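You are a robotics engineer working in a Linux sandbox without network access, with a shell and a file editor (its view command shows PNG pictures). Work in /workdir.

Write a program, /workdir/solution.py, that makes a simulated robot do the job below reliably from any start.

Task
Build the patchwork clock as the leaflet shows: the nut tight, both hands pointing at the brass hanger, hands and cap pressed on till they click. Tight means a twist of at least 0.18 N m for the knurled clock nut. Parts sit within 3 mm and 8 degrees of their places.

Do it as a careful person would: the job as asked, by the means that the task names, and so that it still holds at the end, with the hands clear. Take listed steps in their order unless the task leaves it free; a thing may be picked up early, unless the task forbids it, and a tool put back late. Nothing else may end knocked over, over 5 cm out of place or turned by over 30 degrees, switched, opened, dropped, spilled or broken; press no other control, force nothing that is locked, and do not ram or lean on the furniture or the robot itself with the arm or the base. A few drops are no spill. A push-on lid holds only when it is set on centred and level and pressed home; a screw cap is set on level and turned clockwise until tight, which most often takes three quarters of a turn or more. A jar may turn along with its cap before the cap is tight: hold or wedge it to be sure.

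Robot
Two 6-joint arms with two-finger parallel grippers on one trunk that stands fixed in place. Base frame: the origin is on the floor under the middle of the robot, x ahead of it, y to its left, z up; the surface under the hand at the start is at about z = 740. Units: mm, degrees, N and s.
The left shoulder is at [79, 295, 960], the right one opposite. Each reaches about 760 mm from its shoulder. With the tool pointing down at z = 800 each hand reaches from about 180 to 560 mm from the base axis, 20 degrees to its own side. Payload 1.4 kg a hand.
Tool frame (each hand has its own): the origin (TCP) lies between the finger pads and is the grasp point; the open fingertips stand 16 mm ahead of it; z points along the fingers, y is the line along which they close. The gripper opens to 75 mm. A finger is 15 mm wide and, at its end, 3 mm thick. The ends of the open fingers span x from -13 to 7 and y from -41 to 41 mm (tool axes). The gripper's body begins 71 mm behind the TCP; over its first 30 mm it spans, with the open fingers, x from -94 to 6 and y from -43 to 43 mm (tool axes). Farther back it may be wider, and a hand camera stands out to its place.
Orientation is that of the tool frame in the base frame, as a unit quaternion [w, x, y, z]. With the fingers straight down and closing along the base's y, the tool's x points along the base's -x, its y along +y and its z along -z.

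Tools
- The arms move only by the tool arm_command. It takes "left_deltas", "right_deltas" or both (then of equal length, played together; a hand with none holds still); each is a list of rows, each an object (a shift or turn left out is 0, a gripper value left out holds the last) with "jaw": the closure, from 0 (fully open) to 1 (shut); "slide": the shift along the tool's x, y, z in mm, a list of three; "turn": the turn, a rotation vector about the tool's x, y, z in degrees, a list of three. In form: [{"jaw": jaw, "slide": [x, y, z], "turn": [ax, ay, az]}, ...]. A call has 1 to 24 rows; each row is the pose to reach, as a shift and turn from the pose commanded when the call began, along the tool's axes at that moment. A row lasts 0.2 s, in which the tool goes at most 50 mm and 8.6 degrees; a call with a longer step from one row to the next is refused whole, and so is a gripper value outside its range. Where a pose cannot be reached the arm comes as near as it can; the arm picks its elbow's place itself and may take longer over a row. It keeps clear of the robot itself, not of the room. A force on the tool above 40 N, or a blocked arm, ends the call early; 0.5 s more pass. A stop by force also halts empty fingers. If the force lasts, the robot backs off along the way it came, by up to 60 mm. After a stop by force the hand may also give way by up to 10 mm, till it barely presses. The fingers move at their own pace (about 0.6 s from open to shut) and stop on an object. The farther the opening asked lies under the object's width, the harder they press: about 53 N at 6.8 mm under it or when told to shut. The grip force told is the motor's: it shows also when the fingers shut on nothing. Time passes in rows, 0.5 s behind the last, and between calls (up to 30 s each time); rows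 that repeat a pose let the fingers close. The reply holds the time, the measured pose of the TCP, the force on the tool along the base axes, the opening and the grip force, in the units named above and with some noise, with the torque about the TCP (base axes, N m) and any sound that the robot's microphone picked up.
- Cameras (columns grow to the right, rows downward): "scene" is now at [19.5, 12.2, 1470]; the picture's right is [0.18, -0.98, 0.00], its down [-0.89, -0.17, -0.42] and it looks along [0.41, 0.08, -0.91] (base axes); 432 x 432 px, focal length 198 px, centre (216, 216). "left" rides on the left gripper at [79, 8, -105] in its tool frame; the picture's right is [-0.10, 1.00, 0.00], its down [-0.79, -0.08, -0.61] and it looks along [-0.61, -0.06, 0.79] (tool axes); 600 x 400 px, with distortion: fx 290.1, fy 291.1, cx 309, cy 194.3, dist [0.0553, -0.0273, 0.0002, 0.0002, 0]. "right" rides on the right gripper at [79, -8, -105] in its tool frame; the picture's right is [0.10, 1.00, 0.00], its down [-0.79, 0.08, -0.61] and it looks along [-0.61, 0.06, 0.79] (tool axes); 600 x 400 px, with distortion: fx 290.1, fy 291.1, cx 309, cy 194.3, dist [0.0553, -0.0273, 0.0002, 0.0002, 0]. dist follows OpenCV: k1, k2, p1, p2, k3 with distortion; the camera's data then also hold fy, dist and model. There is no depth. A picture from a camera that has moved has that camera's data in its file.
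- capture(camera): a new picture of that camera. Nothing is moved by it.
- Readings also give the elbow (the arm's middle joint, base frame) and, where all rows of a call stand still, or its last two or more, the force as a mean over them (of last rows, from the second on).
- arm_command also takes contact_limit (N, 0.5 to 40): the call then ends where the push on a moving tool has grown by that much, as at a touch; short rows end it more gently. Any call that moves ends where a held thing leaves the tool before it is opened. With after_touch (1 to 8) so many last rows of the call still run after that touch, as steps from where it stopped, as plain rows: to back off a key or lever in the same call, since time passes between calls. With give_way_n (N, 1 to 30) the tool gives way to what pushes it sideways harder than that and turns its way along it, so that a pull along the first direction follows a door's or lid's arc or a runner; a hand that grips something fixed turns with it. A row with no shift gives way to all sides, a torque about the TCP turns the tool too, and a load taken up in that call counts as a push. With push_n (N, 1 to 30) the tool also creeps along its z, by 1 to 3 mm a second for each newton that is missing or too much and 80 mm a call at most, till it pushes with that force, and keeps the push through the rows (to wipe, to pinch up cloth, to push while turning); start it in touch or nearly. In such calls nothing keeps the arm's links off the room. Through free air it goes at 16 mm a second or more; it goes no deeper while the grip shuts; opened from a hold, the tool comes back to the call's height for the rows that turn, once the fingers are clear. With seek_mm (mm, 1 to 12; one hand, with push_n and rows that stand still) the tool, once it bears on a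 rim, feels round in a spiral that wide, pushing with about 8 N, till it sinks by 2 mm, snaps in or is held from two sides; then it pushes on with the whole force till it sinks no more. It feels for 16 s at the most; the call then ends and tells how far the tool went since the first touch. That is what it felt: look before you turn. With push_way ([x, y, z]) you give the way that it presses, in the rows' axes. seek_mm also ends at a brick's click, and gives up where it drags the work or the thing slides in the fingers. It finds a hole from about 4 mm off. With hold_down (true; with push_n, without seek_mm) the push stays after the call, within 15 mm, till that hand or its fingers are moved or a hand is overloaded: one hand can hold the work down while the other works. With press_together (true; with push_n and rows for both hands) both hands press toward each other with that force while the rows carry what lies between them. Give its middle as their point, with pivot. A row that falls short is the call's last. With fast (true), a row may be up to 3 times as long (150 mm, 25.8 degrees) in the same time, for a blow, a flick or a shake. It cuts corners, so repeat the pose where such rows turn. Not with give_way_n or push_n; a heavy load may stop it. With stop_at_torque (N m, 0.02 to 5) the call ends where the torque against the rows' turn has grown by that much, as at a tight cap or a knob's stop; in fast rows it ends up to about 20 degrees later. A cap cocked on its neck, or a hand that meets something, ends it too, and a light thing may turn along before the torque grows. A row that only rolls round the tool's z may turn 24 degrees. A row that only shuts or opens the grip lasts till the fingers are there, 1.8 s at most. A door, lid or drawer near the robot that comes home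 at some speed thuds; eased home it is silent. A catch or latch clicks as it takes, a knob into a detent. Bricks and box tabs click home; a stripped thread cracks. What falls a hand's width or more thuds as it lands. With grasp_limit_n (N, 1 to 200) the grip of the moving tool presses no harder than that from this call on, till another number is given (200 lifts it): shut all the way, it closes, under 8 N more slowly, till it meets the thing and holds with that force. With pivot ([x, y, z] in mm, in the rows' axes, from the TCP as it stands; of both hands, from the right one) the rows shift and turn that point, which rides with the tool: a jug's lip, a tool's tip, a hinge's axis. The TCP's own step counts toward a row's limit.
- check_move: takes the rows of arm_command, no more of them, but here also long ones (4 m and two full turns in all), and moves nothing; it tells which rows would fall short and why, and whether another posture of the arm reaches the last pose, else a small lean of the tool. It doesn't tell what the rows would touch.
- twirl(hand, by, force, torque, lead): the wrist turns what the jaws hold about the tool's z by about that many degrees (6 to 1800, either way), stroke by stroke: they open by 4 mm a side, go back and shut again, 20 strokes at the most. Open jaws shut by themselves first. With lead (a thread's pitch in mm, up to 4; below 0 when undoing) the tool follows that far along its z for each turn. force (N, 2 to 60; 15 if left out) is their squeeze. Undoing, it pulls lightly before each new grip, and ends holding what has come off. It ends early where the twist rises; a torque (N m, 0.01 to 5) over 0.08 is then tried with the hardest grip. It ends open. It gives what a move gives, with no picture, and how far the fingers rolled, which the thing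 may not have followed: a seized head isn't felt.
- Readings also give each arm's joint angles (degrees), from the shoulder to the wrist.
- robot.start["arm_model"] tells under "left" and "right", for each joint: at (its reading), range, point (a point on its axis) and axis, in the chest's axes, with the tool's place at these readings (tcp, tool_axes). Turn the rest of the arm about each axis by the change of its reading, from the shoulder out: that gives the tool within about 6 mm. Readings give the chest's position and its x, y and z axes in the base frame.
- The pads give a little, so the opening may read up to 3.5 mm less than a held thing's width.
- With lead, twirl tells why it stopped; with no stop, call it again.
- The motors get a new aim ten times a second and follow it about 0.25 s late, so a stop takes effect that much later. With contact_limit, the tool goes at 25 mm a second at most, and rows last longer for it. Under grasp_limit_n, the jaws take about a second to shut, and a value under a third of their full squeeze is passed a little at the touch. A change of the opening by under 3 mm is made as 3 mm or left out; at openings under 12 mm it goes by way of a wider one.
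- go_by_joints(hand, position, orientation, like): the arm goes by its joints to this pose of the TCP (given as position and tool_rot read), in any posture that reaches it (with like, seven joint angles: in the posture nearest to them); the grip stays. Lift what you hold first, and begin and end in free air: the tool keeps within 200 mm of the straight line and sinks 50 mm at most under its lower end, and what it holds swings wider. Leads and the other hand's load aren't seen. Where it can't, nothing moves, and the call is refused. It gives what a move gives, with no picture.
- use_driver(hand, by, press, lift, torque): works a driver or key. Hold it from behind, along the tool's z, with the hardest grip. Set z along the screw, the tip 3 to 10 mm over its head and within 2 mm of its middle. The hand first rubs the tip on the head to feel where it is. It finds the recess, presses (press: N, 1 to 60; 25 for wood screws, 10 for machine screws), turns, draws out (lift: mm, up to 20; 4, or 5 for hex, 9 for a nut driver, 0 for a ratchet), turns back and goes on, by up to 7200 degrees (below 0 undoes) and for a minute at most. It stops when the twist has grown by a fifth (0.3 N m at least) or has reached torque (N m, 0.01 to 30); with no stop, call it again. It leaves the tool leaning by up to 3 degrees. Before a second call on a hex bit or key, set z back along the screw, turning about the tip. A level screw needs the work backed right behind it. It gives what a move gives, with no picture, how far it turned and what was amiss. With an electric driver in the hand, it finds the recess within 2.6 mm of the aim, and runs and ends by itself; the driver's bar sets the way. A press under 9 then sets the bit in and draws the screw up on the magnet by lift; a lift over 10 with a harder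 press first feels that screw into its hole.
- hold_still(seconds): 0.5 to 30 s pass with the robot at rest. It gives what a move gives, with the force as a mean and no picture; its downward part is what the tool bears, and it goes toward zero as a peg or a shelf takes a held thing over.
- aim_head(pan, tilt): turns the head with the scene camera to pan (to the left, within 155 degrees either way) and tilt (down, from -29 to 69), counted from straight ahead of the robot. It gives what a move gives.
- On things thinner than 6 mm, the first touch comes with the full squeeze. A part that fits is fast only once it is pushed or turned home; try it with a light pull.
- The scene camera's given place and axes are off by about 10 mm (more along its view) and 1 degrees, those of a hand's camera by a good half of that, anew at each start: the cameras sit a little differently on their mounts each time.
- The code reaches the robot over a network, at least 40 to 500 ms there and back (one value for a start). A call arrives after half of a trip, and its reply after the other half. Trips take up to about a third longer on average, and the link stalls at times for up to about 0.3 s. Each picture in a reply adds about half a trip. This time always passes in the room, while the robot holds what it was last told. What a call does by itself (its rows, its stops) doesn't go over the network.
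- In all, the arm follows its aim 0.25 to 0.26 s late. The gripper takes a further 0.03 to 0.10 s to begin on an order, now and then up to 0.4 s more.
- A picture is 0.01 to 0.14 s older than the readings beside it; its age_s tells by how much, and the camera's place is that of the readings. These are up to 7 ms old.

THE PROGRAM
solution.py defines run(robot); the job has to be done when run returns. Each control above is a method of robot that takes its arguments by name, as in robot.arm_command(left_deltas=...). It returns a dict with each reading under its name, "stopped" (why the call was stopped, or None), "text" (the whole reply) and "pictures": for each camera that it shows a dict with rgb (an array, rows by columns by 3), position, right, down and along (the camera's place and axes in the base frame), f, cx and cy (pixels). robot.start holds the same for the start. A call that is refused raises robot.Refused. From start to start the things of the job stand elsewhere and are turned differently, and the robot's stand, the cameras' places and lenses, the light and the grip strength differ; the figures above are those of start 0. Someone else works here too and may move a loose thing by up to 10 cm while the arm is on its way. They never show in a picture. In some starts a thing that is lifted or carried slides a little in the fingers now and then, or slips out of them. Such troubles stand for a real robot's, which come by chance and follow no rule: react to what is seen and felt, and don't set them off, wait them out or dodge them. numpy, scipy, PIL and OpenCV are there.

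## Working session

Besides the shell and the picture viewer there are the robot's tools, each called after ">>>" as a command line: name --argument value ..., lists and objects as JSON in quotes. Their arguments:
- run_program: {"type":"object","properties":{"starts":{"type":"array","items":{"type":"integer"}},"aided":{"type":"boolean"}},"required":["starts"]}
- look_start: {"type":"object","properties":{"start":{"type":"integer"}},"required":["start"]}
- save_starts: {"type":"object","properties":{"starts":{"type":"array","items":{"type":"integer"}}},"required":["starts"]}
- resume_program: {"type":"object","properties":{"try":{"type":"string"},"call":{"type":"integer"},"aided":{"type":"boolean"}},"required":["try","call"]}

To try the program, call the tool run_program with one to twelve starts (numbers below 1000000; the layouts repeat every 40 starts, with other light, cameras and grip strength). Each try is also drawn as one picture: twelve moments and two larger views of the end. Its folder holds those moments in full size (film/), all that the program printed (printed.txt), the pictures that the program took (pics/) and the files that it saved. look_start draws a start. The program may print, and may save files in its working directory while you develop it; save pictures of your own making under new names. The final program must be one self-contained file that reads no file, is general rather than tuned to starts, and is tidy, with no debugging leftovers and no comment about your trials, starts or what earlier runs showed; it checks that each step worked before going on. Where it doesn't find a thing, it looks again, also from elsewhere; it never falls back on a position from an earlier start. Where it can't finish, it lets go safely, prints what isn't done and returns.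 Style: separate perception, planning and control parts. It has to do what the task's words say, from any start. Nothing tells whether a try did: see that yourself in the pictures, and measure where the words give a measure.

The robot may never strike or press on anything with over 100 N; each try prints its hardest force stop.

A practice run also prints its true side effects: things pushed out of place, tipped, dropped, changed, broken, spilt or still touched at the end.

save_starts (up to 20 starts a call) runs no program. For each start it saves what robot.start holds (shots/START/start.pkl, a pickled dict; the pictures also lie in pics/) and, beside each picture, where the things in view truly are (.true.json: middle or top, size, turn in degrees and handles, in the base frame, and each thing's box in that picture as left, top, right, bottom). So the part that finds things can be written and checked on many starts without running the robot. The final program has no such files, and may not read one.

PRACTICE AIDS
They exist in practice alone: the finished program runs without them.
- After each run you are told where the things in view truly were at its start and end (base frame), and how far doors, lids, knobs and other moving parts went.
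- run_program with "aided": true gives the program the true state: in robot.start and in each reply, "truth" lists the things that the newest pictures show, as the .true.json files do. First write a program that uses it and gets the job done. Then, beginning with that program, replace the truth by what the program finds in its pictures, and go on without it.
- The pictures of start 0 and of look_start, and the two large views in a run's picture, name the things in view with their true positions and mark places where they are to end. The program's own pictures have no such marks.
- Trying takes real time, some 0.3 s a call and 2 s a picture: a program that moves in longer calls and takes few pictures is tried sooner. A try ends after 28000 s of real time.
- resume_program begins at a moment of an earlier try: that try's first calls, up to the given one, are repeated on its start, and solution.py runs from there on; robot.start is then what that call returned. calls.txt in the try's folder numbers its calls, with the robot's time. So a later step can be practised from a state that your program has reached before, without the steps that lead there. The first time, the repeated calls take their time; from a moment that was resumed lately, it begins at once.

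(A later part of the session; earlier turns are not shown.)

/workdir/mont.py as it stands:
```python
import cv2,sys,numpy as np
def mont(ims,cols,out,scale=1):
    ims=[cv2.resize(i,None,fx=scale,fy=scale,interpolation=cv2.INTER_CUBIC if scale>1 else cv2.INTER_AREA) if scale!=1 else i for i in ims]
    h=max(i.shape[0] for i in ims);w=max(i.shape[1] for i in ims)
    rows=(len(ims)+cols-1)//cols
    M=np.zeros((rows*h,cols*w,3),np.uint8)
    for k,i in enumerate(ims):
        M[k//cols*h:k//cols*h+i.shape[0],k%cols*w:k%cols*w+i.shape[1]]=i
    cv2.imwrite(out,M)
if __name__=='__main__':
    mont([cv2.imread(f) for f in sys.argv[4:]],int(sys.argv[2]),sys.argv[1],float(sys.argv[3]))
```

```bash
cd /workdir; cat src/b_shapes.py; cat src/c_perception.py
```

```text
# ======================================================================== the kit and the gripper


def prism(outline, bottom, top):
    outline = np.asarray(outline, float)
    return np.vstack([np.c_[outline, np.full(len(outline), float(z))] for z in (bottom, top)])


def mirrored(half):
    return list(half) + [(x, -y) for x, y in reversed(half) if y]


def circle(radius, corners=24):
    a = np.arange(corners) * 2 * np.pi / corners
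    return radius * np.c_[np.cos(a), np.sin(a)]


def cylinder(radius, bottom, top, corners=24):
    return prism(circle(radius, corners), bottom, top)


class Kind:
    """A sort of part. Its frame lies in its underside, x toward a petal's wide end or a hand's point."""

    def __init__(self, name, colour, solids, span, grip_depth, hole=0.0, round_part=False):
        self.name, self.colour, self.solids = name, colour, solids
        self.span = span                # width between the fingers
        self.grip_depth = grip_depth    # height of the fingertips over the underside
        self.hole = hole                # radius of a hole that shows from above
        self.round = round_part
        points = np.vstack(solids)
        self.height = float(points[:, 2].max())
        self.radius = float(np.hypot(points[:, 0], points[:, 1]).max())
        self.is_petal = name.endswith("petal")


PETAL_OUTLINE = mirrored([(-29.2, 5.8), (17.0, 18.3), (23.5, 15.0), (27.5, 8.0), (29.2, 0.0)])
HUB = cylinder(9.0, 0, 7)
PETALS = {colour: Kind(colour + " petal", colour, [prism(PETAL_OUTLINE, 0, 12)], 58.4, 3.5)
          for colour in ("red", "yellow", "green", "blue", "purple", "pink")}
MEDALLION = Kind("medallion", "cream", [cylinder(28.0, 0, 8, 36)], 56.0, 2.0, hole=5.3, round_part=True)
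NUT = Kind("nut", "brass", [cylinder(12.6, 0, 8)], 25.0, 2.0, hole=5.2, round_part=True)
HOUR_HAND = Kind("hour hand", "black", [HUB, prism(mirrored([(7, 2.9), (35, 5.5), (50, 0.3)]), 0, 2)], 18.0, 1.7)
MINUTE_HAND = Kind("minute hand", "black", [HUB, prism(mirrored([(7, 3.0), (53, 4.0), (76, 0.3)]), 0, 2)], 18.0, 1.7)
CAP = Kind("cap", "orange", [np.vstack([cylinder(6.0, 0, 8), cylinder(3.5, 9.6, 10, 12)])], 12.0, 2.0, round_part=True)
KINDS = [*PETALS.values(), MEDALLION, NUT, HOUR_HAND, MINUTE_HAND, CAP]

# The plate's frame lies in its face, at the shaft, with x toward the hanger.
TABLE_HEIGHT = 740.0
PLATE_HEIGHT = 22.6
PLATE_RADIUS = 94.0
PLATE_DISC = cylinder(PLATE_RADIUS, -7.5, 0, 96)
RIB_HEIGHT = 5.3
RIB_RING = 57.2
RIBS = [prism(mirrored([(47.5, 2), (67, 2)]), 0, RIB_HEIGHT) @ rot_z(-30 * hour).T for hour in range(12)]
HANGER_HOLE = np.array([113.0, 0.0, -7.5])
SLEEVE = cylinder(4.9, 0, 27, 16)
SHAFT_HEIGHT = 51.5
SHAFT = [SLEEVE, cylinder(3.3, 27, SHAFT_HEIGHT, 8)]
PETAL_RING = 53.0

# One finger in tool axes, y counted from its pad: the edges that the hand camera sees, and its bulk.
FINGER_EDGES = np.array([[5.64, 17.05, -34.5], [5.61, 12.05, -22.5], [5.45, 7.67, -11.6], [5.44, 2.73, 15.86],
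                         [4.54, 0.34, 16.03], [-5.62, 0.28, 15.94], [-18.41, 0.25, 1.66], [-28.4, 0.92, -9.5],
                         [-49.51, 2.18, -34.5]])
FINGER_SOLIDS = [np.array([[5.5, 0, 16], [5.5, 2.8, 16], [-5.6, 0, 16], [-5.6, 2.8, 16],
                           [5.5, 0, -11.6], [5.5, 7.7, -11.6], [-30, 0, -11.6], [-30, 7.7, -11.6]]),
                 np.array([[5.5, 0, -11.6], [5.5, 7.7, -11.6], [-30, 0, -11.6], [-30, 7.7, -11.6],
                           [6, 0, -72], [6, 34, -62], [6, 34, -72], [-82, 0, -72], [-82, 24, -72]])]
PALM = prism(mirrored([(-94, 48), (10, 48)]), -100, -63)
FINGERTIP = np.array([0.0, 0.0, 16.0])
FULL_OPENING = 75.0


def finger_points(points, opening):
    """The given points of a finger, for both fingers, in tool axes."""
    return [(points + [0, opening / 2, 0]) * [1, side, 1] for side in (-1, 1)]


def gripper_solids(opening):
    return [PALM] + [solid for piece in FINGER_SOLIDS for solid in finger_points(piece, opening)]


# ======================================================================== perception

# colour: hue, hue tolerance, least saturation, least and greatest value, all relative to the bare table
COLOURS = {"red": (0, 10, 0.36, 0.10, 9), "yellow": (51, 12, 0.42, 0.25, 9), "green": (116, 32, 0.26, 0.05, 9),
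           "blue": (221, 20, 0.20, 0.10, 9), "purple": (269, 22, 0.22, 0.10, 9), "pink": (336, 14, 0.13, 0.15, 9),
           "brass": (35, 12, 0.55, 0.08, 1.2), "orange": (21, 9, 0.42, 0.35, 9), "wood": (39, 17, 0.14, 0.35, 9),
           "cream": (48, 28, 0.045, 0.80, 9)}


def ramp(x, middle, width):
    return np.clip((x - middle) / width + 0.5, 0, 1)


def sample(image, uv):
    uv = np.asarray(uv, np.float32)
    return cv2.remap(image, uv[..., 0], uv[..., 1], cv2.INTER_LINEAR, borderMode=cv2.BORDER_REPLICATE)


def table_colour(rgb, guess=None):
    """The colour of the bare table: the commonest light grey in the picture."""
    pixels = rgb[:260:4, ::4].reshape(-1, 3).astype(float) + 1
    white = np.ones(3) if guess is None else guess / guess.mean()
    for tolerance in ((0.22, 0.10, 0.05) if guess is None else (0.07,)):
        balanced = pixels / white
        grey = pixels[(np.ptp(balanced, axis=1) < tolerance * balanced.max(1)) & (balanced.min(1) > 75)]
        if len(grey) < 150:
            return np.full(3, 190.0) if guess is None else guess
        colour = np.median(grey, axis=0)
        white = colour / colour.mean()
    return colour


class View:
    """A hand camera's picture, with the camera's pose in the room and on the tool."""

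    def __init__(self, picture, camera, mount, opening, white):
        self.fx, self.fy = picture["f"], picture.get("fy", picture["f"])
        self.cx, self.cy = picture["cx"], picture["cy"]
        self.dist = np.array(picture.get("dist", np.zeros(5)), float)
        self.raw = picture["rgb"]
        self.size = np.array(self.raw.shape[1::-1])
        self.camera, self.mount, self.opening = camera, mount, opening
        level = table_colour(self.raw, white).mean() / white.mean()
        self.rgb = (self.raw / (white * level)).astype(np.float32)
        self.hsv = cv2.cvtColor(cv2.GaussianBlur(self.rgb, (0, 0), 0.6), cv2.COLOR_RGB2HSV)

    @property
    def tool(self):
        return self.camera @ self.mount.inverse()

    def local(self, points):
        return (np.asarray(points, float) - self.camera.p) @ self.camera.R

    def lens(self, X):
        """Pixels of points given in the camera's axes."""
        depth = np.maximum(X[..., 2], 5.0)
        x, y = X[..., 0] / depth, X[..., 1] / depth
        r2 = np.minimum(x * x + y * y, 2.2)
        k1, k2, p1, p2, k3 = self.dist
        gain = 1 + r2 * (k1 + r2 * (k2 + r2 * k3))
        return np.stack([self.fx * (x * gain + 2 * p1 * x * y + p2 * (r2 + 2 * x * x)) + self.cx,
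                         self.fy * (y * gain + p1 * (r2 + 2 * y * y) + 2 * p2 * x * y) + self.cy], -1)

    def project(self, points):
        return self.lens(self.local(points))

    def on_plane(self, uv, height):
        """Where the rays of these pixels meet a level plane; far away for rays that miss it."""
        matrix = np.array([[self.fx, 0, self.cx], [0, self.fy, self.cy], [0, 0, 1]])
        flat = cv2.undistortPoints(np.asarray(uv, float).reshape(-1, 1, 2), matrix, self.dist).reshape(-1, 2)
        rays = np.c_[flat, np.ones(len(flat))] @ self.camera.R.T
        return self.camera.p + rays * ((height - self.camera.p[2]) / np.minimum(rays[:, 2:], -0.02))

    def inside(self, uv, border=4):
        return np.all((uv > border) & (uv < self.size - 1 - border), axis=-1)

    def mask(self, solids, grow=0):
        """The pixels that convex solids, given in the room's frame, cover."""
        out = np.zeros(self.raw.shape[:2], np.uint8)
        for solid in solids:
            uv = np.clip(self.project(solid), -3000, 3000)
            cv2.fillConvexPoly(out, cv2.convexHull(np.round(uv * 8).astype(np.int32)), 1, shift=3)
        if grow:
            out = cv2.dilate(out, cv2.getStructuringElement(cv2.MORPH_ELLIPSE, (2 * grow + 1,) * 2))
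        return out > 0

    def hidden(self, solids=(), grow=3):
        """The pixels behind the gripper or the given solids."""
        tool = self.tool
        return self.mask([tool(s) for s in gripper_solids(self.opening)] + list(solids), grow)

    def covered(self, mask, uv):
        ij = np.clip(np.round(uv).astype(int), 0, self.size - 1)
        return mask[ij[..., 1], ij[..., 0]]

    def likeness(self, colour):
        """For each pixel, from 0 to 1, how much it looks like this colour."""
        hue, saturation, value = np.moveaxis(self.hsv, 2, 0)
        if colour == "black":
            return (1 - ramp(value, 0.48, 0.3)) * (1 - ramp(saturation * value, 0.13, 0.08))
        if colour == "dark":
            return 1 - ramp(value, 0.66, 0.5)
        centre, tolerance, least, darkest, lightest = COLOURS[colour]
        like = ramp(tolerance - abs(wrap(hue - centre)), 0, 0.6 * tolerance) * ramp(saturation, least, 0.7 * least)
        like *= ramp(value, darkest, 0.1) * (1 - ramp(value, lightest, 0.2))
        if colour == "cream":
            like *= 1 - ramp(saturation, 0.25, 0.06)
        return like


def outline_samples(view, solid, pose, spacing):
    """Points along a convex solid's outline in the picture: in its own frame, as pixels, and outward normals."""
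    X = view.local(pose(solid))
    flat = X[:, :2] / np.maximum(X[:, 2:], 5.0) * view.fx
    corners = cv2.convexHull(flat.astype(np.float32), returnPoints=False, clockwise=False).ravel()
    ring = np.r_[corners, corners[0]]
    run = np.r_[0, np.cumsum(np.linalg.norm(np.diff(flat[ring], axis=0), axis=1))]
    at = np.linspace(0, run[-1], int(np.clip(run[-1] / spacing, 8, 250)), endpoint=False) + 0.3
    edge = np.clip(np.searchsorted(run, at) - 1, 0, len(corners) - 1)
    along = solid[ring[edge + 1]] - solid[ring[edge]]
    points = solid[ring[edge]] + along * ((at - run[edge]) / (np.diff(run)[edge] + 1e-9))[:, None]
    uv = view.project(pose(points))
    tangent = view.project(pose(points + 0.01 * along)) - uv
    tangent /= np.linalg.norm(tangent, axis=1, keepdims=True) + 1e-12
    return points, uv, np.c_[tangent[:, 1], -tangent[:, 0]]


def find_edges(view, likeness, uv, normals, reach):
    """How far along each normal the likeness ends (pixels), and whether it clearly does."""
    step = 0.25
    offsets = np.arange(-reach - 2, reach + 2 + step, step)
    path = uv[:, None] + normals[:, None] * offsets[None, :, None]
    like, colour = sample(likeness, path), sample(view.rgb, path)
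    fall = like[:, :-16] - like[:, 16:]
    slope = np.linalg.norm(colour[:, 11:-5] - colour[:, 5:-11], axis=2)
    offsets = offsets[8:-8]
    best = (np.maximum(fall, 0) * slope * (1 - 0.3 * abs(offsets) / reach)).argmax(1)
    rows = np.arange(len(uv))
    peak = slope[rows, best]
    weight = np.maximum(slope - 0.6 * peak[:, None], 0) * (abs(offsets - offsets[best][:, None]) < 1.3)
    shift = (weight * offsets).sum(1) / (weight.sum(1) + 1e-9)
    return shift, (fall[rows, best] > 0.3) & (peak > 0.04) & (best > 0) & (best < len(offsets) - 1)


class Feature:
    """A convex solid whose outline shows against a different colour, unless the given pixels hide it."""

    def __init__(self, solid, likeness, hidden, spacing=2.5):
        self.solid, self.likeness, self.hidden, self.spacing = solid, likeness, hidden, spacing


class Fit:
    """A fitted pose, the share of the visible outline that agrees with it, and how firmly it is fixed."""

    def __init__(self, pose, agreement=0.0, points=0, visible=0.0, information=None):
        self.pose, self.agreement, self.points, self.visible = pose, agreement, points, visible
        self.information = np.zeros((6, 6)) if information is None else information


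def match_outlines(view, features_at, pose, reach):
    """Model points, the edge pixels found for them, their normals, and the counts in view and in all."""
    found, in_view, total = [], 0, 0
    for feature in features_at(pose):
        points, uv, normals = outline_samples(view, feature.solid, pose, feature.spacing)
        total += len(uv)
        keep = view.inside(uv) & ~view.covered(feature.hidden, uv)
        if not keep.any():
            continue
        points, uv, normals = points[keep], uv[keep], normals[keep]
        in_view += len(uv)
        shift, clear = find_edges(view, feature.likeness, uv, normals, reach)
        edges = uv + normals * shift[:, None]
        clear &= ~view.covered(feature.hidden, edges)
        found.append(np.c_[points, edges, normals][clear])
    found = np.vstack(found) if found else np.zeros((0, 7))
    return found[:, :3], found[:, 3:5], found[:, 5:], in_view, total


def fit_outlines(view, features_at, start, spread, reaches=(6, 3, 2), prior=None):
    """Refines a pose until the features' outlines lie on the picture's edges.

    spread: how far the pose may lie from the prior, as three shifts (mm) and three turns (degrees) in room axes.
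    """
    pixel_noise = 0.7
    prior = start if prior is None else prior
    stiffness = np.diag(1 / np.square(spread))
    pose, fit = start, Fit(start)
    for reach in reaches:
        points, edges, normals, in_view, total = match_outlines(view, features_at, pose, reach)
        if len(points) < 6:
            return Fit(pose, visible=in_view / max(total, 1))

        def misfit(trial):
            return ((view.project(trial(points)) - edges) * normals).sum(1)

        for scale in (reach / 2, reach / 3, reach / 4):
            error = misfit(pose)
            J = np.column_stack([(misfit(pose.nudged(0.02 * axis)) - error) / 0.02 for axis in np.eye(6)])
            weight = 1 / (1 + (error / scale) ** 2) / pixel_noise ** 2
            information = J.T @ (J * weight[:, None])
            pull = J.T @ (weight * error) + stiffness @ prior.step_to(pose)
            pose = pose.nudged(-np.linalg.solve(information + stiffness, pull))
        agreeing = int((abs(misfit(pose)) < 0.9).sum())
        fit = Fit(pose, agreeing / in_view, agreeing, in_view / total, information)
    return fit


def part_features(view, kind, hidden):
    """A function that lists the outlines of a part at a given pose."""
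    like = view.likeness(kind.colour)
    if kind is MEDALLION:
        like = np.maximum(like, ramp(view.hsv[..., 2], 1.0, 0.3) * (view.hsv[..., 1] < 0.25)).astype(np.float32)
        face = cylinder(kind.radius, kind.height, kind.height, 36)
        hole = cylinder(kind.hole, kind.height, kind.height, 16)
        return lambda pose: [Feature(face, like, hidden, 3.5), Feature(hole, 1 - like, hidden, 1.2)]

    def features_at(pose):
        if len(kind.solids) == 1:
            return [Feature(kind.solids[0], like, hidden, 2.5 if kind.is_petal else 1.5)]
        hub, blade = kind.solids
        return [Feature(hub, like, hidden | view.mask([pose(blade)], 2), 1.2),
                Feature(blade, like, hidden | view.mask([pose(hub)], 2))]
    return features_at


def fit_part(view, kind, start, spread, behind=(), reaches=(6, 3, 2), prior=None):
    """Fits a part near a given pose; behind: solids that may hide some of it."""
    return fit_outlines(view, part_features(view, kind, view.hidden(behind, 2)), start, spread, reaches, prior)


def fit_plate(view, start, spread, on_plate=(), held=(), reaches=(6, 3, 2)):
    """Fits the plate by its rim and its bare ribs; on_plate: solids in the plate's frame; held: in the room's."""
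    wood, dark = view.likeness("wood"), view.likeness("dark")

    def features_at(pose):
        hidden = view.hidden([pose(s) for s in [*SHAFT, *on_plate]] + list(held))
        hanger = view.mask([pose(prism(mirrored([(85, 12), (125, 12)]), -10, -7))], 1)
        return [Feature(PLATE_DISC, wood, hidden | hanger, 5)] + [Feature(rib, dark, hidden) for rib in RIBS]
    return fit_outlines(view, features_at, start, spread, reaches)


def fit_fingers(views, nominal):
    """The camera's pose on the tool, from where the two fingers show in its pictures."""
    a, b = FINGER_EDGES[:-1], FINGER_EDGES[1:]
    counts = np.array([5, 5, 16, 4, 4, 8, 5, 8])
    points = np.vstack([np.linspace(p, q, 2 * n + 1)[1::2] for p, q, n in zip(a, b, counts)])
    along = np.repeat(b - a, counts, axis=0)
    blacks = [view.likeness("black") for view in views]

    def outline(view, mount):
        to_camera = mount.inverse()
        uv, ahead = (np.vstack([view.lens(to_camera(f)) for f in finger_points(p, view.opening)])
                     for p in (points, points + 0.01 * along))
        tangent = (ahead - uv) / np.linalg.norm(ahead - uv, axis=1, keepdims=True)
        return uv, np.c_[tangent[:, 1], -tangent[:, 0]] * np.repeat([1, -1], len(points))[:, None]

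    def contrast(mount):
        total = 0.0
        for view, black in zip(views, soft):
            uv, normals = outline(view, mount)
            total += (sample(black, (uv - 3 * normals)[None]) - sample(black, (uv + 3 * normals)[None])).sum()
        return total

    soft = [cv2.GaussianBlur(black, (0, 0), 2.5) for black in blacks]
    grid = np.arange(-15, 16, 3.0)
    mount = max((nominal.shifted([x, y, z]) for x in grid for y in grid for z in grid), key=contrast)
    spread = np.array([6, 6, 6, 0.5, 0.5, 0.5])
    for reach in (7, 3, 2):
        matches = []
        for view, black in zip(views, blacks):
            uv, normals = outline(view, mount)
            shift, clear = find_edges(view, black, uv, normals, reach)
            matches.append((uv + normals * shift[:, None], normals * clear[:, None]))

        def misfit(x):
            trial = nominal.nudged(x[:6])
            errors = [((outline(view, trial)[0] - edges) * normals).sum(1) + x[6] * normals.any(1)
                      for view, (edges, normals) in zip(views, matches)]
            return np.r_[np.concatenate(errors), 0.5 * x[:6] / spread, x[6]]
        found = least_squares(misfit, np.r_[nominal.step_to(mount), 0], loss="cauchy", f_scale=reach / 5)
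        mount = nominal.nudged(found.x[:6])
    return mount


def blobs(mask, least):
    """The pixels (column, row) of each connected patch of at least so many."""
    count, labels, stats, _ = cv2.connectedComponentsWithStats(mask.astype(np.uint8))
    for label in range(1, count):
        left, top, width, height, area = stats[label]
        if area >= least:
            yield np.argwhere(labels[top:top + height, left:left + width] == label)[:, ::-1] + [left, top]


def patch_pose(view, kind, pixels, height):
    """The level pose in which a part lying at this height best explains a patch of pixels."""
    spots = view.on_plane(pixels, height + (1.5 if kind.colour == "black" else kind.height / 2))[:, :2]
    middle = spots.mean(0)
    if kind.round:
        return [level_pose([*middle, height], 0)]
    axis = np.linalg.eigh(np.cov((spots - middle).T))[1][:, 1]
    if kind.is_petal:
        return [level_pose([*(middle - 3.8 * rot_z(yaw)[:2, 0]), height], yaw)
                for yaw in bearing(axis) + np.array([0, 180, 30, 210, -30, 150])]
    poses = []
    for way in (axis, -axis):
        end = ((spots - middle) @ way).min()
        poses.append(level_pose([*(middle + way * (end + 10)), height], bearing(way)))
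    return poses


def overlap(view, kind, pose, patch, hidden):
    """Intersection over union of a patch and the part's outline."""
    model = view.mask([pose(s) for s in kind.solids]) & ~hidden
    return (model & patch).sum() / max((model | patch).sum(), 1)


def find_parts(view, kind, height, wanted, behind=()):
    """Every fit of this kind of part lying level at the given height, at places that wanted(point) accepts."""
    hidden = view.hidden(behind)
    if kind is MEDALLION:
        candidates = (view.hsv[..., 2] < 0.75 * cv2.blur(view.hsv[..., 2], (15, 15))) & ~hidden
    else:
        candidates = (view.likeness(kind.colour) > 0.5) & ~hidden
        if kind.is_petal:
            candidates = cv2.morphologyEx(candidates.astype(np.uint8), cv2.MORPH_CLOSE, np.ones((5, 5))) > 0
    features_at = part_features(view, kind, hidden)
    fits = []
    for pixels in blobs(candidates, 4 if kind is MEDALLION else 12):
        spot = view.on_plane(pixels.mean(0), height + kind.height)[0]
        if not wanted(spot):
            continue
        if kind is MEDALLION:
            start = level_pose(spot - UP * kind.height, 0)
            hole = view.mask([start(cylinder(kind.hole, kind.height, kind.height))]).sum()
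            if not 0.25 * hole < len(pixels) < 2.0 * hole:
                continue
        else:
            expected = view.mask([level_pose(spot - UP * kind.height, 0)(s) for s in kind.solids]).sum()
            if not 0.3 * expected < len(pixels) < 2.5 * expected:
                continue
            patch = np.zeros_like(hidden)
            patch[pixels[:, 1], pixels[:, 0]] = True
            start = max(patch_pose(view, kind, pixels, height), key=lambda p: overlap(view, kind, p, patch, hidden))
        spread = [10, 10, 1.5, 0.3, 0.3, 0.1 if kind.round else 30]
        fit = fit_outlines(view, features_at, start, spread, (8, 4, 2, 2) if kind.is_petal else (5, 3, 2))
        if kind is not MEDALLION and overlap(view, kind, fit.pose, patch, hidden) < 0.5:
            continue
        if fit.agreement > 0.45 and fit.visible > 0.45 and abs(fit.pose.p[2] - height) < 5:
            fits.append(fit)
    return fits
```

```bash
cd /workdir; cat ctl0.py; cat dev.py; cat t1.py; cat probe.py; cat cal0.py
```

```text
import pickle
np.set_printoptions(precision=2,suppress=True,linewidth=200)
LOG=[]
def dump(): pickle.dump(LOG,open('log.pkl','wb'))
class Arm:
    def __init__(s,robot,side,offs):
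        s.robot=robot;s.side=side;s.kin=Kinematics(side);s.offs=np.array(offs,float);s.jaw=0.
        s.read(robot.start);s.cmd=s.q.copy();s.way=np.zeros(6)
        b=np.array([.4,1.15,.75,.72,.7,.62]);s.lag={1:b.copy(),-1:-b}
    def read(s,r):
        s.reply=r;k=s.kin;q=k.joints_from_reading(r[s.side+'_joint angles'])
        e=k.forward(q).step_to(Pose(r[s.side+'_position'],from_quaternion(r[s.side+'_tool_rot'])))
        w=np.r_[[1/.1]*3,[1/.05]*3]
        s.q=q+np.linalg.lstsq(np.vstack([k.jacobian(q)*w[:,None],np.eye(6)/.04]),np.r_[e*w,np.zeros(6)],rcond=None)[0]
        s.force=np.array(r[s.side+'_wrist_force']);s.torque=np.array(r[s.side+'_ft_torque']);s.width=r[s.side+'_grip_width']
    def tool(s): return s.kin.forward(s.q+s.offs)
    def solve(s,T):
        q=s.kin.inverse(T);return None if q is None else q-s.offs
    def log(s,tag=''):
        LOG.append(dict(kind='move',tag=tag,side=s.side,cmd=s.cmd.copy(),q=s.q.copy(),reply={k:v for k,v in s.reply.items() if k!='pictures'}))
    def sync(s,q):
        T=s.kin.forward(q)
        s.read(s.robot.go_by_joints(hand=s.side,position=list(map(float,T.p)),orientation=to_quaternion(T.R),like=s.kin.reading_from_joints(q)));s.cmd=q.copy();s.log('sync')
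    def play(s,qs,jaw=None,tag='',**kw):
        k=s.kin;seq=[];a=s.cmd
        for b in qs:
            assert k.margin(b)>0,b
            e=k.forward(a).step_to(k.forward(b));n=int(max(np.linalg.norm(e[:3])/40,np.linalg.norm(e[3:])/7.5,abs(b-a).max()/10))+1
            seq+=[a+(b-a)*(i+1)/n for i in range(n)];a=b
        while seq:
            inv=k.forward(s.cmd).inverse();rows=[]
            for q in seq[:24]:
                D=inv@k.forward(q);rows.append(dict(slide=list(map(float,D.p)),turn=list(map(float,to_rotvec(D.R)))))
                if jaw is not None: rows[-1]['jaw']=float(jaw)
            s.read(s.robot.arm_command(**{s.side+'_deltas':rows},**kw));s.cmd=seq[:24][-1];seq=seq[24:];s.log(tag)
            extra=[l for l in s.reply['text'].split('\n') if not l.startswith(('left_','right_','chest','head pan','clock:','left joints allow','right joints allow','truth'))]
            if extra: print('  !',s.reply['clock'],extra)
            if s.reply['stopped']: print('STOP',s.reply['stopped']);return False
        return True
    def follow(s,qs,hold=1,extra=0,**kw):
        out=[];a=s.q.copy();c=s.cmd.copy();q0=s.q.copy()
        for b in qs:
            mv=abs(b-a)>.08;s.way=np.where(mv,np.sign(b-a),s.way);a=np.where(mv,b,a)
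            c=np.where(mv,b+np.where(s.way>0,s.lag[1],s.lag[-1])+extra,c);out.append(c)
        ok=s.play(out+[c]*hold,**kw)
        if hold and not np.any(extra):
            for w in (1,-1):
                m=(s.way==w)&((s.q-q0)*w>.15);s.lag[w][m]+=.4*np.clip((s.cmd-s.q-s.lag[w])[m],-.6,.6)
        return ok
    def goto(s,T,**kw): return s.follow([s.solve(T)],**kw)
    def line(s,T,step=15,**kw):
        A=s.tool();e=A.step_to(T);n=int(max(np.linalg.norm(e[:3])/step,np.linalg.norm(e[3:])/6))+1
        return s.follow([s.solve(A.nudged(e*(i+1)/n)) for i in range(n)],**kw)
    def settle(s,T,pt=(0,0,16),tol=.4,ztol=1.2,tries=6):
        P=T(pt)
        for it in range(tries):
            A=s.tool();e=np.r_[P-A(pt),to_rotvec(T.R@A.R.T)]
            print('   settle',e)
            if np.hypot(*e[:2])<tol and abs(e[2])<ztol and np.linalg.norm(e[3:])<1.5: return True
            J=s.kin.jacobian(s.q+s.offs,A(pt))
            use=[3,4,5] if abs(e[2])<ztol and np.linalg.norm(e[3:])<1. else [1,3,4,5] if np.linalg.norm(e[3:])<1. else list(range(6))
            w=np.array([10,10,.3 if len(use)==3 else 5,1,1,1.]);d=np.zeros(6);d[use]=np.linalg.lstsq(J[:,use]*w[:,None],e*w,rcond=None)[0]
            mv=abs(d)>.04;way=np.sign(d);c=np.where(way==s.way,s.cmd+d,s.q+d+np.where(way>0,s.lag[1],s.lag[-1])*.9)
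            s.way=np.where(mv,way,s.way);s.play([np.where(mv,c,s.cmd)]*3)
        return False
    def grip(s,width,n=4,**kw): s.play([s.cmd]*n,jaw=1-width/75,**kw)
    def cap(s,tag=''):
        r=s.robot.capture(camera=s.side);pic=r['pictures'][s.side]
        LOG.append(dict(kind='pic',side=s.side,tag=tag,pic=pic,truth=r.get('truth'),q=s.q.copy(),way=s.way.copy(),cmd=s.cmd.copy(),reply={k:v for k,v in s.reply.items() if k!='pictures'}))
        return pic
def run(robot):
    try: run_(robot)
    finally: dump()
import glob,pickle,json,sys
_src=''.join(open(f).read() for f in sorted(glob.glob('/workdir/src/*.py')))
exec(compile(_src,'SRC','exec'))
open('/workdir/tmp/SRC.py','w').write(_src)
from mont import mont
np.set_printoptions(precision=2,suppress=True,linewidth=200)
def load(run): return pickle.load(open(glob.glob(f'/workdir/runs/{run}*/log.pkl')[0],'rb'))
def draw(view,items,scale=3):
    im=cv2.resize(np.ascontiguousarray(view.raw[...,::-1]),None,fx=scale,fy=scale,interpolation=cv2.INTER_CUBIC)
    for solids,pose,col in items:
        for s in solids:
            u=(view.project(pose(s))+.5)*scale-.5
            cv2.polylines(im,[cv2.convexHull(np.round(np.clip(u,-9000,9000)*8).astype(np.int32))],True,col,1,cv2.LINE_AA,3)
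    return im
def crop(im,view,p,w,h,scale=3):
    u=(view.project(p)*scale).astype(int);x=int(np.clip(u[0]-w//2,0,im.shape[1]-w));y=int(np.clip(u[1]-h//2,0,im.shape[0]-h));return im[y:y+h,x:x+w]
from dev import *
import cal0,time
x7,_=pickle.load(open('tmp/cal7.pkl','rb'))
P=[e for e in load('007_start7') if e['kind']=='pic']
def mk(e):
    side=e['side'];x=x7[:12] if side=='left' else x7[12:24]
    return View(e['pic'],Pose(*cal0.cam(x,cal0.qof(e),side)),MOUNT[side],e['reply'][side+'_grip_width'],W[side])
MOUNT={s:Pose(*cal0.mount(s)) for s in ('left','right')};W={'left':table_colour(P[0]['pic']['rgb']),'right':table_colour(P[8]['pic']['rgb'])}
for s,i in (('left',0),('right',8)):
    n=MOUNT[s];t=time.time()
    for idx in ([0],[7],[0,2],[3]): m=fit_fingers([mk(P[i+k]) for k in idx],n);print(s,n.step_to(m),m.inverse()(FINGERTIP))
    MOUNT[s]=m;print(time.time()-t)
ims=[];FITS=[]
for e in P[16:43]:
    v=mk(e)
    for k in KINDS:
        t=time.time();F=find_parts(v,k,740.3,lambda p:np.linalg.norm(p-v.camera.p)<260)
        for f in F:
            FITS.append((k.name,v,f))
            if len(ims)<40 and f.visible>.9:
                im=crop(draw(v,[(k.solids,f.pose,(255,255,0))],2),v,f.pose([0,0,4]),200,200,2).copy()
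                cv2.putText(im,'%s %.2f'%(k.name,f.agreement),(2,12),0,.45,(255,0,0));cv2.putText(im,str(f.pose.p.round(1)),(2,195),0,.45,(255,0,0));ims.append(im)
mont(ims,10,'tmp/m.png')
pickle.dump(FITS,open('tmp/fits.pkl','wb'))
def run_(robot):
    L=Arm(robot,'left',[-1.3,-.25,.61,-1.36,2.48,2.67]);R=Arm(robot,'right',[1.06,-.54,1.66,-2.65,-1.31,.69])
    R.sync(R.solve(Pose([280,-400,930],TOOL_DOWN)));print(R.reply['text'],R.cmd-R.q)
    L.sync(L.solve(Pose([480,270,900],TOOL_DOWN)));print(L.cmd-L.q)
    L.grip(0)
    T=Pose([480,270,760],TOOL_DOWN);L.line(T.raised(10));L.settle(T)
    c0=L.cmd.copy()
    J=L.kin.jacobian(L.q,L.tool()([0,0,16]))
    K=np.array([80,80,80,10,10,10.])
    for F in [1,2,3,4,5,6,8,10,12,15,18,15,10,5,0]:
        d=J[:3].T@[0,0,-F]*(180/np.pi)**2/1000/K
        L.play([c0+d]*4,tag='press');print(F,L.tool()([0,0,16]),L.force,L.torque,L.cmd-L.q)
    L.line(T.raised(50));L.grip(75)
    L.cap('x')
    # red petal
    P=level_pose([364,242,740],121)
    G=min([P@Pose([0,0,19],rot_z(a)@TOOL_DOWN) for a in (0,180)],key=lambda G:abs(L.solve(G)[5]))
    L.goto(G.raised(50));L.line(G.raised(18),step=10);L.settle(G.raised(16));L.cap('pre');L.line(G,step=5);print(L.tool().step_to(G));L.settle(G);L.cap('at')
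    L.grip(0,8,grasp_limit_n=15);print(L.width,L.reply['left_gripper_force']);L.cap('grip');L.line(G.raised(60));L.cap('held')
    # show
    S=Pose([380,20,980],rot_z(-70)@rot_y(-70)@TOOL_DOWN);L.goto(G.raised(120));L.goto(S,hold=2)
    rng=np.random.default_rng(1)
    for want in ([0.3,-1,-.4],[0,-1,-.1],[1,-.6,0],[.3,-.6,.8]):
        want=np.array(want)/np.linalg.norm(want);c=S([0,0,10]);best=None
        for i in range(3000):
            Rr=rot_z(rng.uniform(0,160))@rot_y(-rng.uniform(0,110))@rot_z(rng.uniform(-110,110))@TOOL_DOWN
            d=Rr@[-.15,0,.99];T=Pose(c-d*195-Rr@[79,0,-105],Rr)
            if R.kin.margin(R.solve(T))<4 or T.p[2]<880 or T.p[1]>-50: continue
            sc=-d@want
            if best is None or sc>best[0]: best=(sc,T,d)
        print(best[0],best[1].p)
        R.goto(Pose([280,-250,960],TOOL_DOWN));R.goto(best[1],hold=2);R.cap('show')
from fitplate import *
import fitplate
G=np.array([47.5,67,4,5.35,94,7.5])
def mount(side):
    s=-SG[side];R=np.array([[-0.0971*s,0.9953,0],[-.7869,-.0767*s,-.6124],[-.6095,-.0595*s,.7906]]).T
    u,_,v=np.linalg.svd(R);return np.array([79.3,7.6*s,-105.]),u@v
def qof(e):
    mp,mR=mount(e['side']);pc,Rc=campose(e['pic']);Rt=Rc@mR.T;return ik(pc-Rt@mp,Rt,e['side'])
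def cam(x,q,side):
    mp,mR=mount(side);p,Rt=fk(q+x[:6],side);return p+Rt@(mp+x[6:9]),Rt@mR@Rv(x[9:12])
def initial2(e,c,yaw,x):
    pc,Rc=cam(x,qof(e),e['side']);rgb=e['pic']['rgb'].astype(float)
    R=Rc.T@Rz(yaw);t=Rc.T@(c-pc)
    tan=((rgb[...,0]-rgb[...,2]>25)&(rgb[...,0]>110)&(rgb[...,1]>.7*rgb[...,0])).astype(np.uint8)
    n,l,st,_=cv2.connectedComponentsWithStats(tan)
    if n<2: return None
    k=1+st[1:,4].argmax()
    if st[k,4]<5000: return None
    cs,_=cv2.findContours((l==k).astype(np.uint8),cv2.RETR_EXTERNAL,cv2.CHAIN_APPROX_NONE);F=np.zeros_like(tan);cv2.drawContours(F,cs,-1,1,-1)
    n,l,st,ce=cv2.connectedComponentsWithStats(((rgb[...,0]<110)&(F>0)).astype(np.uint8));B=ce[1:][st[1:,4]>20]
    M=np.array([[57.2*np.cos(a),57.2*np.sin(a),2.7] for a in np.radians(np.arange(12)*30)]);uv=proj(M@R.T+t)
    best=None
    for b in B:
        for u in uv:
            if np.linalg.norm(b-u)>60: continue
            D=np.linalg.norm(uv[:,None]+(b-u)-B[None],axis=2);sc=np.minimum(D.min(1),8).sum()
            if best is None or sc<best[0]: best=(sc,D)
    if best is None: return None
    D=best[1];ok=D.min(1)<9
    if ok.sum()<7: return None
    f=lambda x:np.r_[(proj(M[ok]@(Rv(x[:3])@R).T+t+x[3:])-B[D.argmin(1)[ok]]).ravel(),x[:3]/20]
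    x=least_squares(f,np.zeros(6),loss='soft_l1').x
    return Rv(x[:3])@R,t+x[3:]
if __name__=='__main__':
    E=pics('004_start7')[:24]+[e for e in pics('007_start7') if e['tag'] in('shaft','plate')]
    c,yaw=plate_truth(E[0]);V=[]
    for e in E:
        r=initial2(e,c,yaw,np.zeros(12))
        if r: V.append([e,*fit(e,*r,G)])
    def f(x):
        out=[]
        for e,R,t,M,err in V:
            pc,Rc=cam(x[:12] if e['side']=='left' else x[12:24],qof(e),e['side'])
            out.append(np.r_[Rc.T@(c+[0,0,x[24]]-pc)-t,rv(Rc.T@Rz(yaw)@R.T)*3])
        return np.r_[np.ravel(out),x[:24]*.1]
    s=least_squares(f,np.zeros(25),loss='soft_l1');print(len(V),s.x,s.fun[:-24].reshape(-1,6).std(0))
    pickle.dump((s.x,V),open('tmp/cal7.pkl','wb'))
```

```bash
cd /workdir; cat mont.py; cat runs/008_start7/printed.txt | head -80; cat runs/008_start7/calls.txt | head -20; cat shots/7/pics/000_scene.true.json 2>/dev/null | head -c 3000; ls shots/7 shots/7/pics
```

```text
import cv2,sys,numpy as np
def mont(ims,cols,out,scale=1):
    ims=[cv2.resize(i,None,fx=scale,fy=scale,interpolation=cv2.INTER_CUBIC if scale>1 else cv2.INTER_AREA) if scale!=1 else i for i in ims]
    h=max(i.shape[0] for i in ims);w=max(i.shape[1] for i in ims)
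    rows=(len(ims)+cols-1)//cols
    M=np.zeros((rows*h,cols*w,3),np.uint8)
    for k,i in enumerate(ims):
        M[k//cols*h:k//cols*h+i.shape[0],k%cols*w:k%cols*w+i.shape[1]]=i
    cv2.imwrite(out,M)
if __name__=='__main__':
    mont([cv2.imread(f) for f in sys.argv[4:]],int(sys.argv[2]),sys.argv[1],float(sys.argv[3]))
clock: 1.5
left_position: [279.3, 185.5, 1015.5]
left_tool_rot: [0.004, 0.004, 1.0, 0.003]
left_wrist_force: [0.0, -0.6, -0.6]
left_ft_torque: [-0.01, 0.02, -0.03]
left_grip_width: 75.1
left_gripper_force: 0.1
left_joint angles: [23.8, 3.5, 0.0, 92.8, 83.4, 90.5, 23.4]
left_elbow: [92.8, 284.9, 1224.0]
right_position: [274.8, -398.4, 936.5]
right_tool_rot: [-0.024, 0.029, 0.999, 0.009]
right_wrist_force: [3.8, -2.1, 0.6]
right_ft_torque: [-0.03, 0.09, -0.06]
right_grip_width: 75.1
right_gripper_force: 0.1
right_joint angles: [-21.2, 4.9, 0.0, 110.0, 68.0, 90.0, -17.9]
right_elbow: [99.0, -314.9, 1223.1]
chest position: [-0.1, 0.0, 960.1]
chest axes: [[1.0, -0.0001, 0.0], [0.0001, 1.0, 0.0], [0.0, 0.0, 1.0]]
head pan, tilt: [10.5, 65.6] [-0.53 -0.93  0.85 -1.32  1.33 -3.51]
[-0.18  0.45 -1.42 -0.31 -1.26  1.75]
   settle [  0.6   -0.19 -10.4   -0.05   0.05  -0.25]
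   settle [-1.7  -0.09  0.2   0.12  0.32  0.33]
   settle [ 3.95  0.11  2.44  0.14 -0.96  0.18]
   settle [ 2.03  0.11  1.65 -0.09 -0.49 -0.22]
   settle [ 1.25  0.06  1.53 -0.05 -0.33 -0.12]
   settle [-0.63  0.26  1.3  -0.07  0.12 -0.  ]
1 [479.7  270.08 745.41] [ 6.5  0.7 -1.7] [-0.06  0.01  0.03] [-0.31 -1.2   0.42  0.21  0.56  0.65]
2 [479.56 270.09 745.37] [ 4.7 -0.1 -1.9] [-0.06 -0.02  0.09] [-0.3  -0.93  0.57 -0.09  0.63  0.56]
3 [479.7  270.23 745.27] [ 4.9  0.7 -0.6] [-0.06  0.08  0.05] [-0.3  -0.61  0.62 -0.23  0.66  0.51]
4 [478.1  270.16 743.43] [ 6.2 -0.3  0. ] [-0.06  0.08  0.06] [-0.29 -0.31  0.23 -0.11  0.78  0.52]
5 [477.46 271.1  742.91] [-1.2 -0.1  0.2] [-0.06 -0.02  0.07] [-0.27 -0.05  0.27 -0.35  0.49  0.54]
6 [477.58 271.01 742.78] [0.6 0.5 0.3] [-0.04  0.04  0.08] [-0.26  0.24  0.38 -0.55  0.57  0.56]
8 [478.97 270.87 740.47] [ 3.6 -0.4  1.1] [-0.03  0.1   0.05] [-0.25  0.77  0.24 -0.13  0.73  0.47]
10 [478.76 271.24 740.12] [-1.5  0.7  2. ] [-0.09  0.05  0.04] [-0.22  1.27  0.55 -0.69  0.66  0.57]
12 [478.98 271.6  738.39] [-5.   0.2  5.6] [ 0.   -0.08  0.07] [-0.27  1.86  0.38 -0.54  0.82  0.5 ]
15 [478.95 271.69 738.06] [-3.2  0.1  8.4] [-0.07 -0.01  0.02] [-0.26  2.68  0.77 -1.27  0.98  0.49]
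18 [478.9  272.02 737.43] [-1.7 -0.2 10.9] [-0.02  0.04  0.08] [-0.27  3.47  1.15 -1.96  1.12  0.45]
15 [478.93 271.67 737.82] [-3.   0.5  8.4] [-0.02 -0.04  0.01] [-0.22  2.65  0.78 -1.25  0.9   0.5 ]
10 [478.94 271.22 738.63] [0.8 0.3 2.9] [-0.01  0.03  0.04] [-0.17  1.3   0.15 -0.1   0.58  0.48]
5 [476.09 271.64 739.85] [-2.9  1.1 -0.6] [-0.05 -0.08  0.05] [-0.21 -0.07 -0.47  0.41  0.27  0.41]
0 [472.25 271.76 741.21] [ 0.8 -0.2 -3.2] [ 0.   -0.06  0.08] [-0.25 -1.44 -1.1   0.72  0.07  0.29]
   settle [ 0.17  0.08 -1.41 -0.01 -0.04  0.34]
   settle [ 1.19 -0.2   1.44 -0.14 -0.23  0.18]
   settle [ 0.99  0.04  0.95 -0.04 -0.14 -0.06]
   settle [-0.04 -0.17  0.62 -0.18  0.09  0.12]
[-0.31 -0.85  0.6   0.12 -0.   -0.11]
   settle [-0.31 -0.82  0.6   0.12 -0.   -0.11]
   settle [-0.29 -0.39  0.67  0.12  0.   -0.01]
   settle [ 0.49  0.57  1.52  0.56 -0.24 -0.1 ]
   settle [ 0.42 -0.13  0.67  0.39 -0.2  -0.01]
   settle [-0.04  0.03  0.59  0.39 -0.07 -0.1 ]
58.1 15.7
0.9667246162758137 [ 354.68  -79.28 1011.69]
1.0011945723279572 [ 389.91  -74.8  1029.43]
0.7086388401381847 [ 375.58  -59.93 1048.1 ]
0.8853177060749167 [ 444.7   -61.15 1011.46]
1 1.5 s go_by_joints
2 2.9 s go_by_joints
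3 4.8 s arm_command
4 7.5 s arm_command
5 8.8 s arm_command
6 10.1 s arm_command
7 11.4 s arm_command
8 12.7 s arm_command
9 14.0 s arm_command
10 15.3 s arm_command
11 16.8 s arm_command
12 18.4 s arm_command
13 19.9 s arm_command
14 21.4 s arm_command
15 22.9 s arm_command
16 24.4 s arm_command
17 25.9 s arm_command
18 27.4 s arm_command
19 28.9 s arm_command
20 30.4 s arm_command
{"time_s": 0.0, "things": [{"name": "clock back plate", "centre": [395.0, 75.0, 777.0], "size": [188.0, 218.0, 74.0], "yaw": -90.0, "tilt": 0, "foot_top_z": [740.0, 814.0], "box": [193, 181, 240, 229]}, {"name": "red fabric petal", "centre": [364.0, 242.0, 746.0], "size": [37.0, 59.0, 12.0], "yaw": 121.0, "tilt": 0, "foot_top_z": [740.0, 752.0], "box": [172, 197, 181, 211]}, {"name": "yellow fabric petal", "centre": [265.0, 241.0, 746.0], "size": [37.0, 59.0, 12.0], "yaw": 11.0, "tilt": 0, "foot_top_z": [740.0, 752.0], "box": [160, 221, 176, 231]}, {"name": "green fabric petal", "centre": [308.0, -185.0, 746.0], "size": [37.0, 59.0, 12.0], "yaw": -2.0, "tilt": 0, "foot_top_z": [740.0, 752.0], "box": [272, 232, 288, 242]}, {"name": "blue fabric petal", "centre": [214.0, 539.0, 746.0], "size": [37.0, 59.0, 12.0], "yaw": -158.0, "tilt": 0, "foot_top_z": [740.0, 752.0], "box": [81, 218, 98, 227]}, {"name": "purple fabric petal", "centre": [196.0, 109.0, 746.0], "size": [37.0, 59.0, 12.0], "yaw": 51.0, "tilt": 0, "foot_top_z": [740.0, 752.0], "box": [189, 244, 205, 253]}, {"name": "pink fabric petal", "centre": [557.0, -175.0, 746.0], "size": [37.0, 59.0, 12.0], "yaw": 39.0, "tilt": 0, "foot_top_z": [740.0, 752.0]}, {"name": "red fabric petal", "centre": [211.0, 321.0, 746.0], "size": [37.0, 59.0, 12.0], "yaw": -95.0, "tilt": 0, "foot_top_z": [740.0, 752.0], "box": [139, 227, 151, 241]}, {"name":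 "yellow fabric petal", "centre": [456.0, -434.0, 746.0], "size": [37.0, 59.0, 12.0], "yaw": -57.0, "tilt": 0, "foot_top_z": [740.0, 752.0], "box": [337, 209, 351, 223]}, {"name": "green fabric petal", "centre": [435.0, 480.0, 746.0], "size": [37.0, 59.0, 12.0], "yaw": 29.0, "tilt": 0, "foot_top_z": [740.0, 752.0], "box": [119, 176, 134, 184]}, {"name": "blue fabric petal", "centre": [291.0, -73.0, 746.0], "size": [37.0, 59.0, 12.0], "yaw": -45.0, "tilt": 0, "foot_top_z": [740.0, 752.0], "box": [243, 228, 256, 243]}, {"name": "purple fabric petal", "centre": [575.0, -289.0, 746.0], "size": [37.0, 59.0, 12.0], "yaw": 53.0, "tilt": 0, "foot_top_z": [740.0, 752.0], "box": [303, 179, 314, 191]}, {"name": "pink fabric petal", "centre": [255.0, 430.0, 746.0], "size": [37.0, 59.0, 12.0], "yaw": -141.0, "tilt": 0, "foot_top_z": [740.0, 752.0], "box": [112, 213, 129, 224]}, {"name": "centre medallion", "centre": [413.0, 385.0, 744.0], "size": [56.0, 56.0, 8.0], "yaw": -135.0, "tilt": 0, "foot_top_z": [740.0, 748.0], "box": [144, 182, 153, 194]}, {"name": "knurled clock nut", "centre": [319.0, 345.0, 744.0], "size": [25.0, 25.0, 8.0], "yaw": -4.0, "tilt": 0, "foot_top_z": [740.0, 748.0], "box": [144, 206, 151, 212]}, {"name": "short hour hand", "centre": [230.0, -236.0, 743.0], "size": [18.0, 59.0, 7.0], "yaw": -57.0, "tilt": 0, "foot_top_z": [740.0, 747.0], "box": [288, 254, 298, 269]}]}shots/7:
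pics
start.pkl

shots/7/pics:
000_left.json
000_left.png
000_left.true.json
000_right.json
000_right.png
000_right.true.json
000_scene.json
000_scene.png
000_scene.true.json
```

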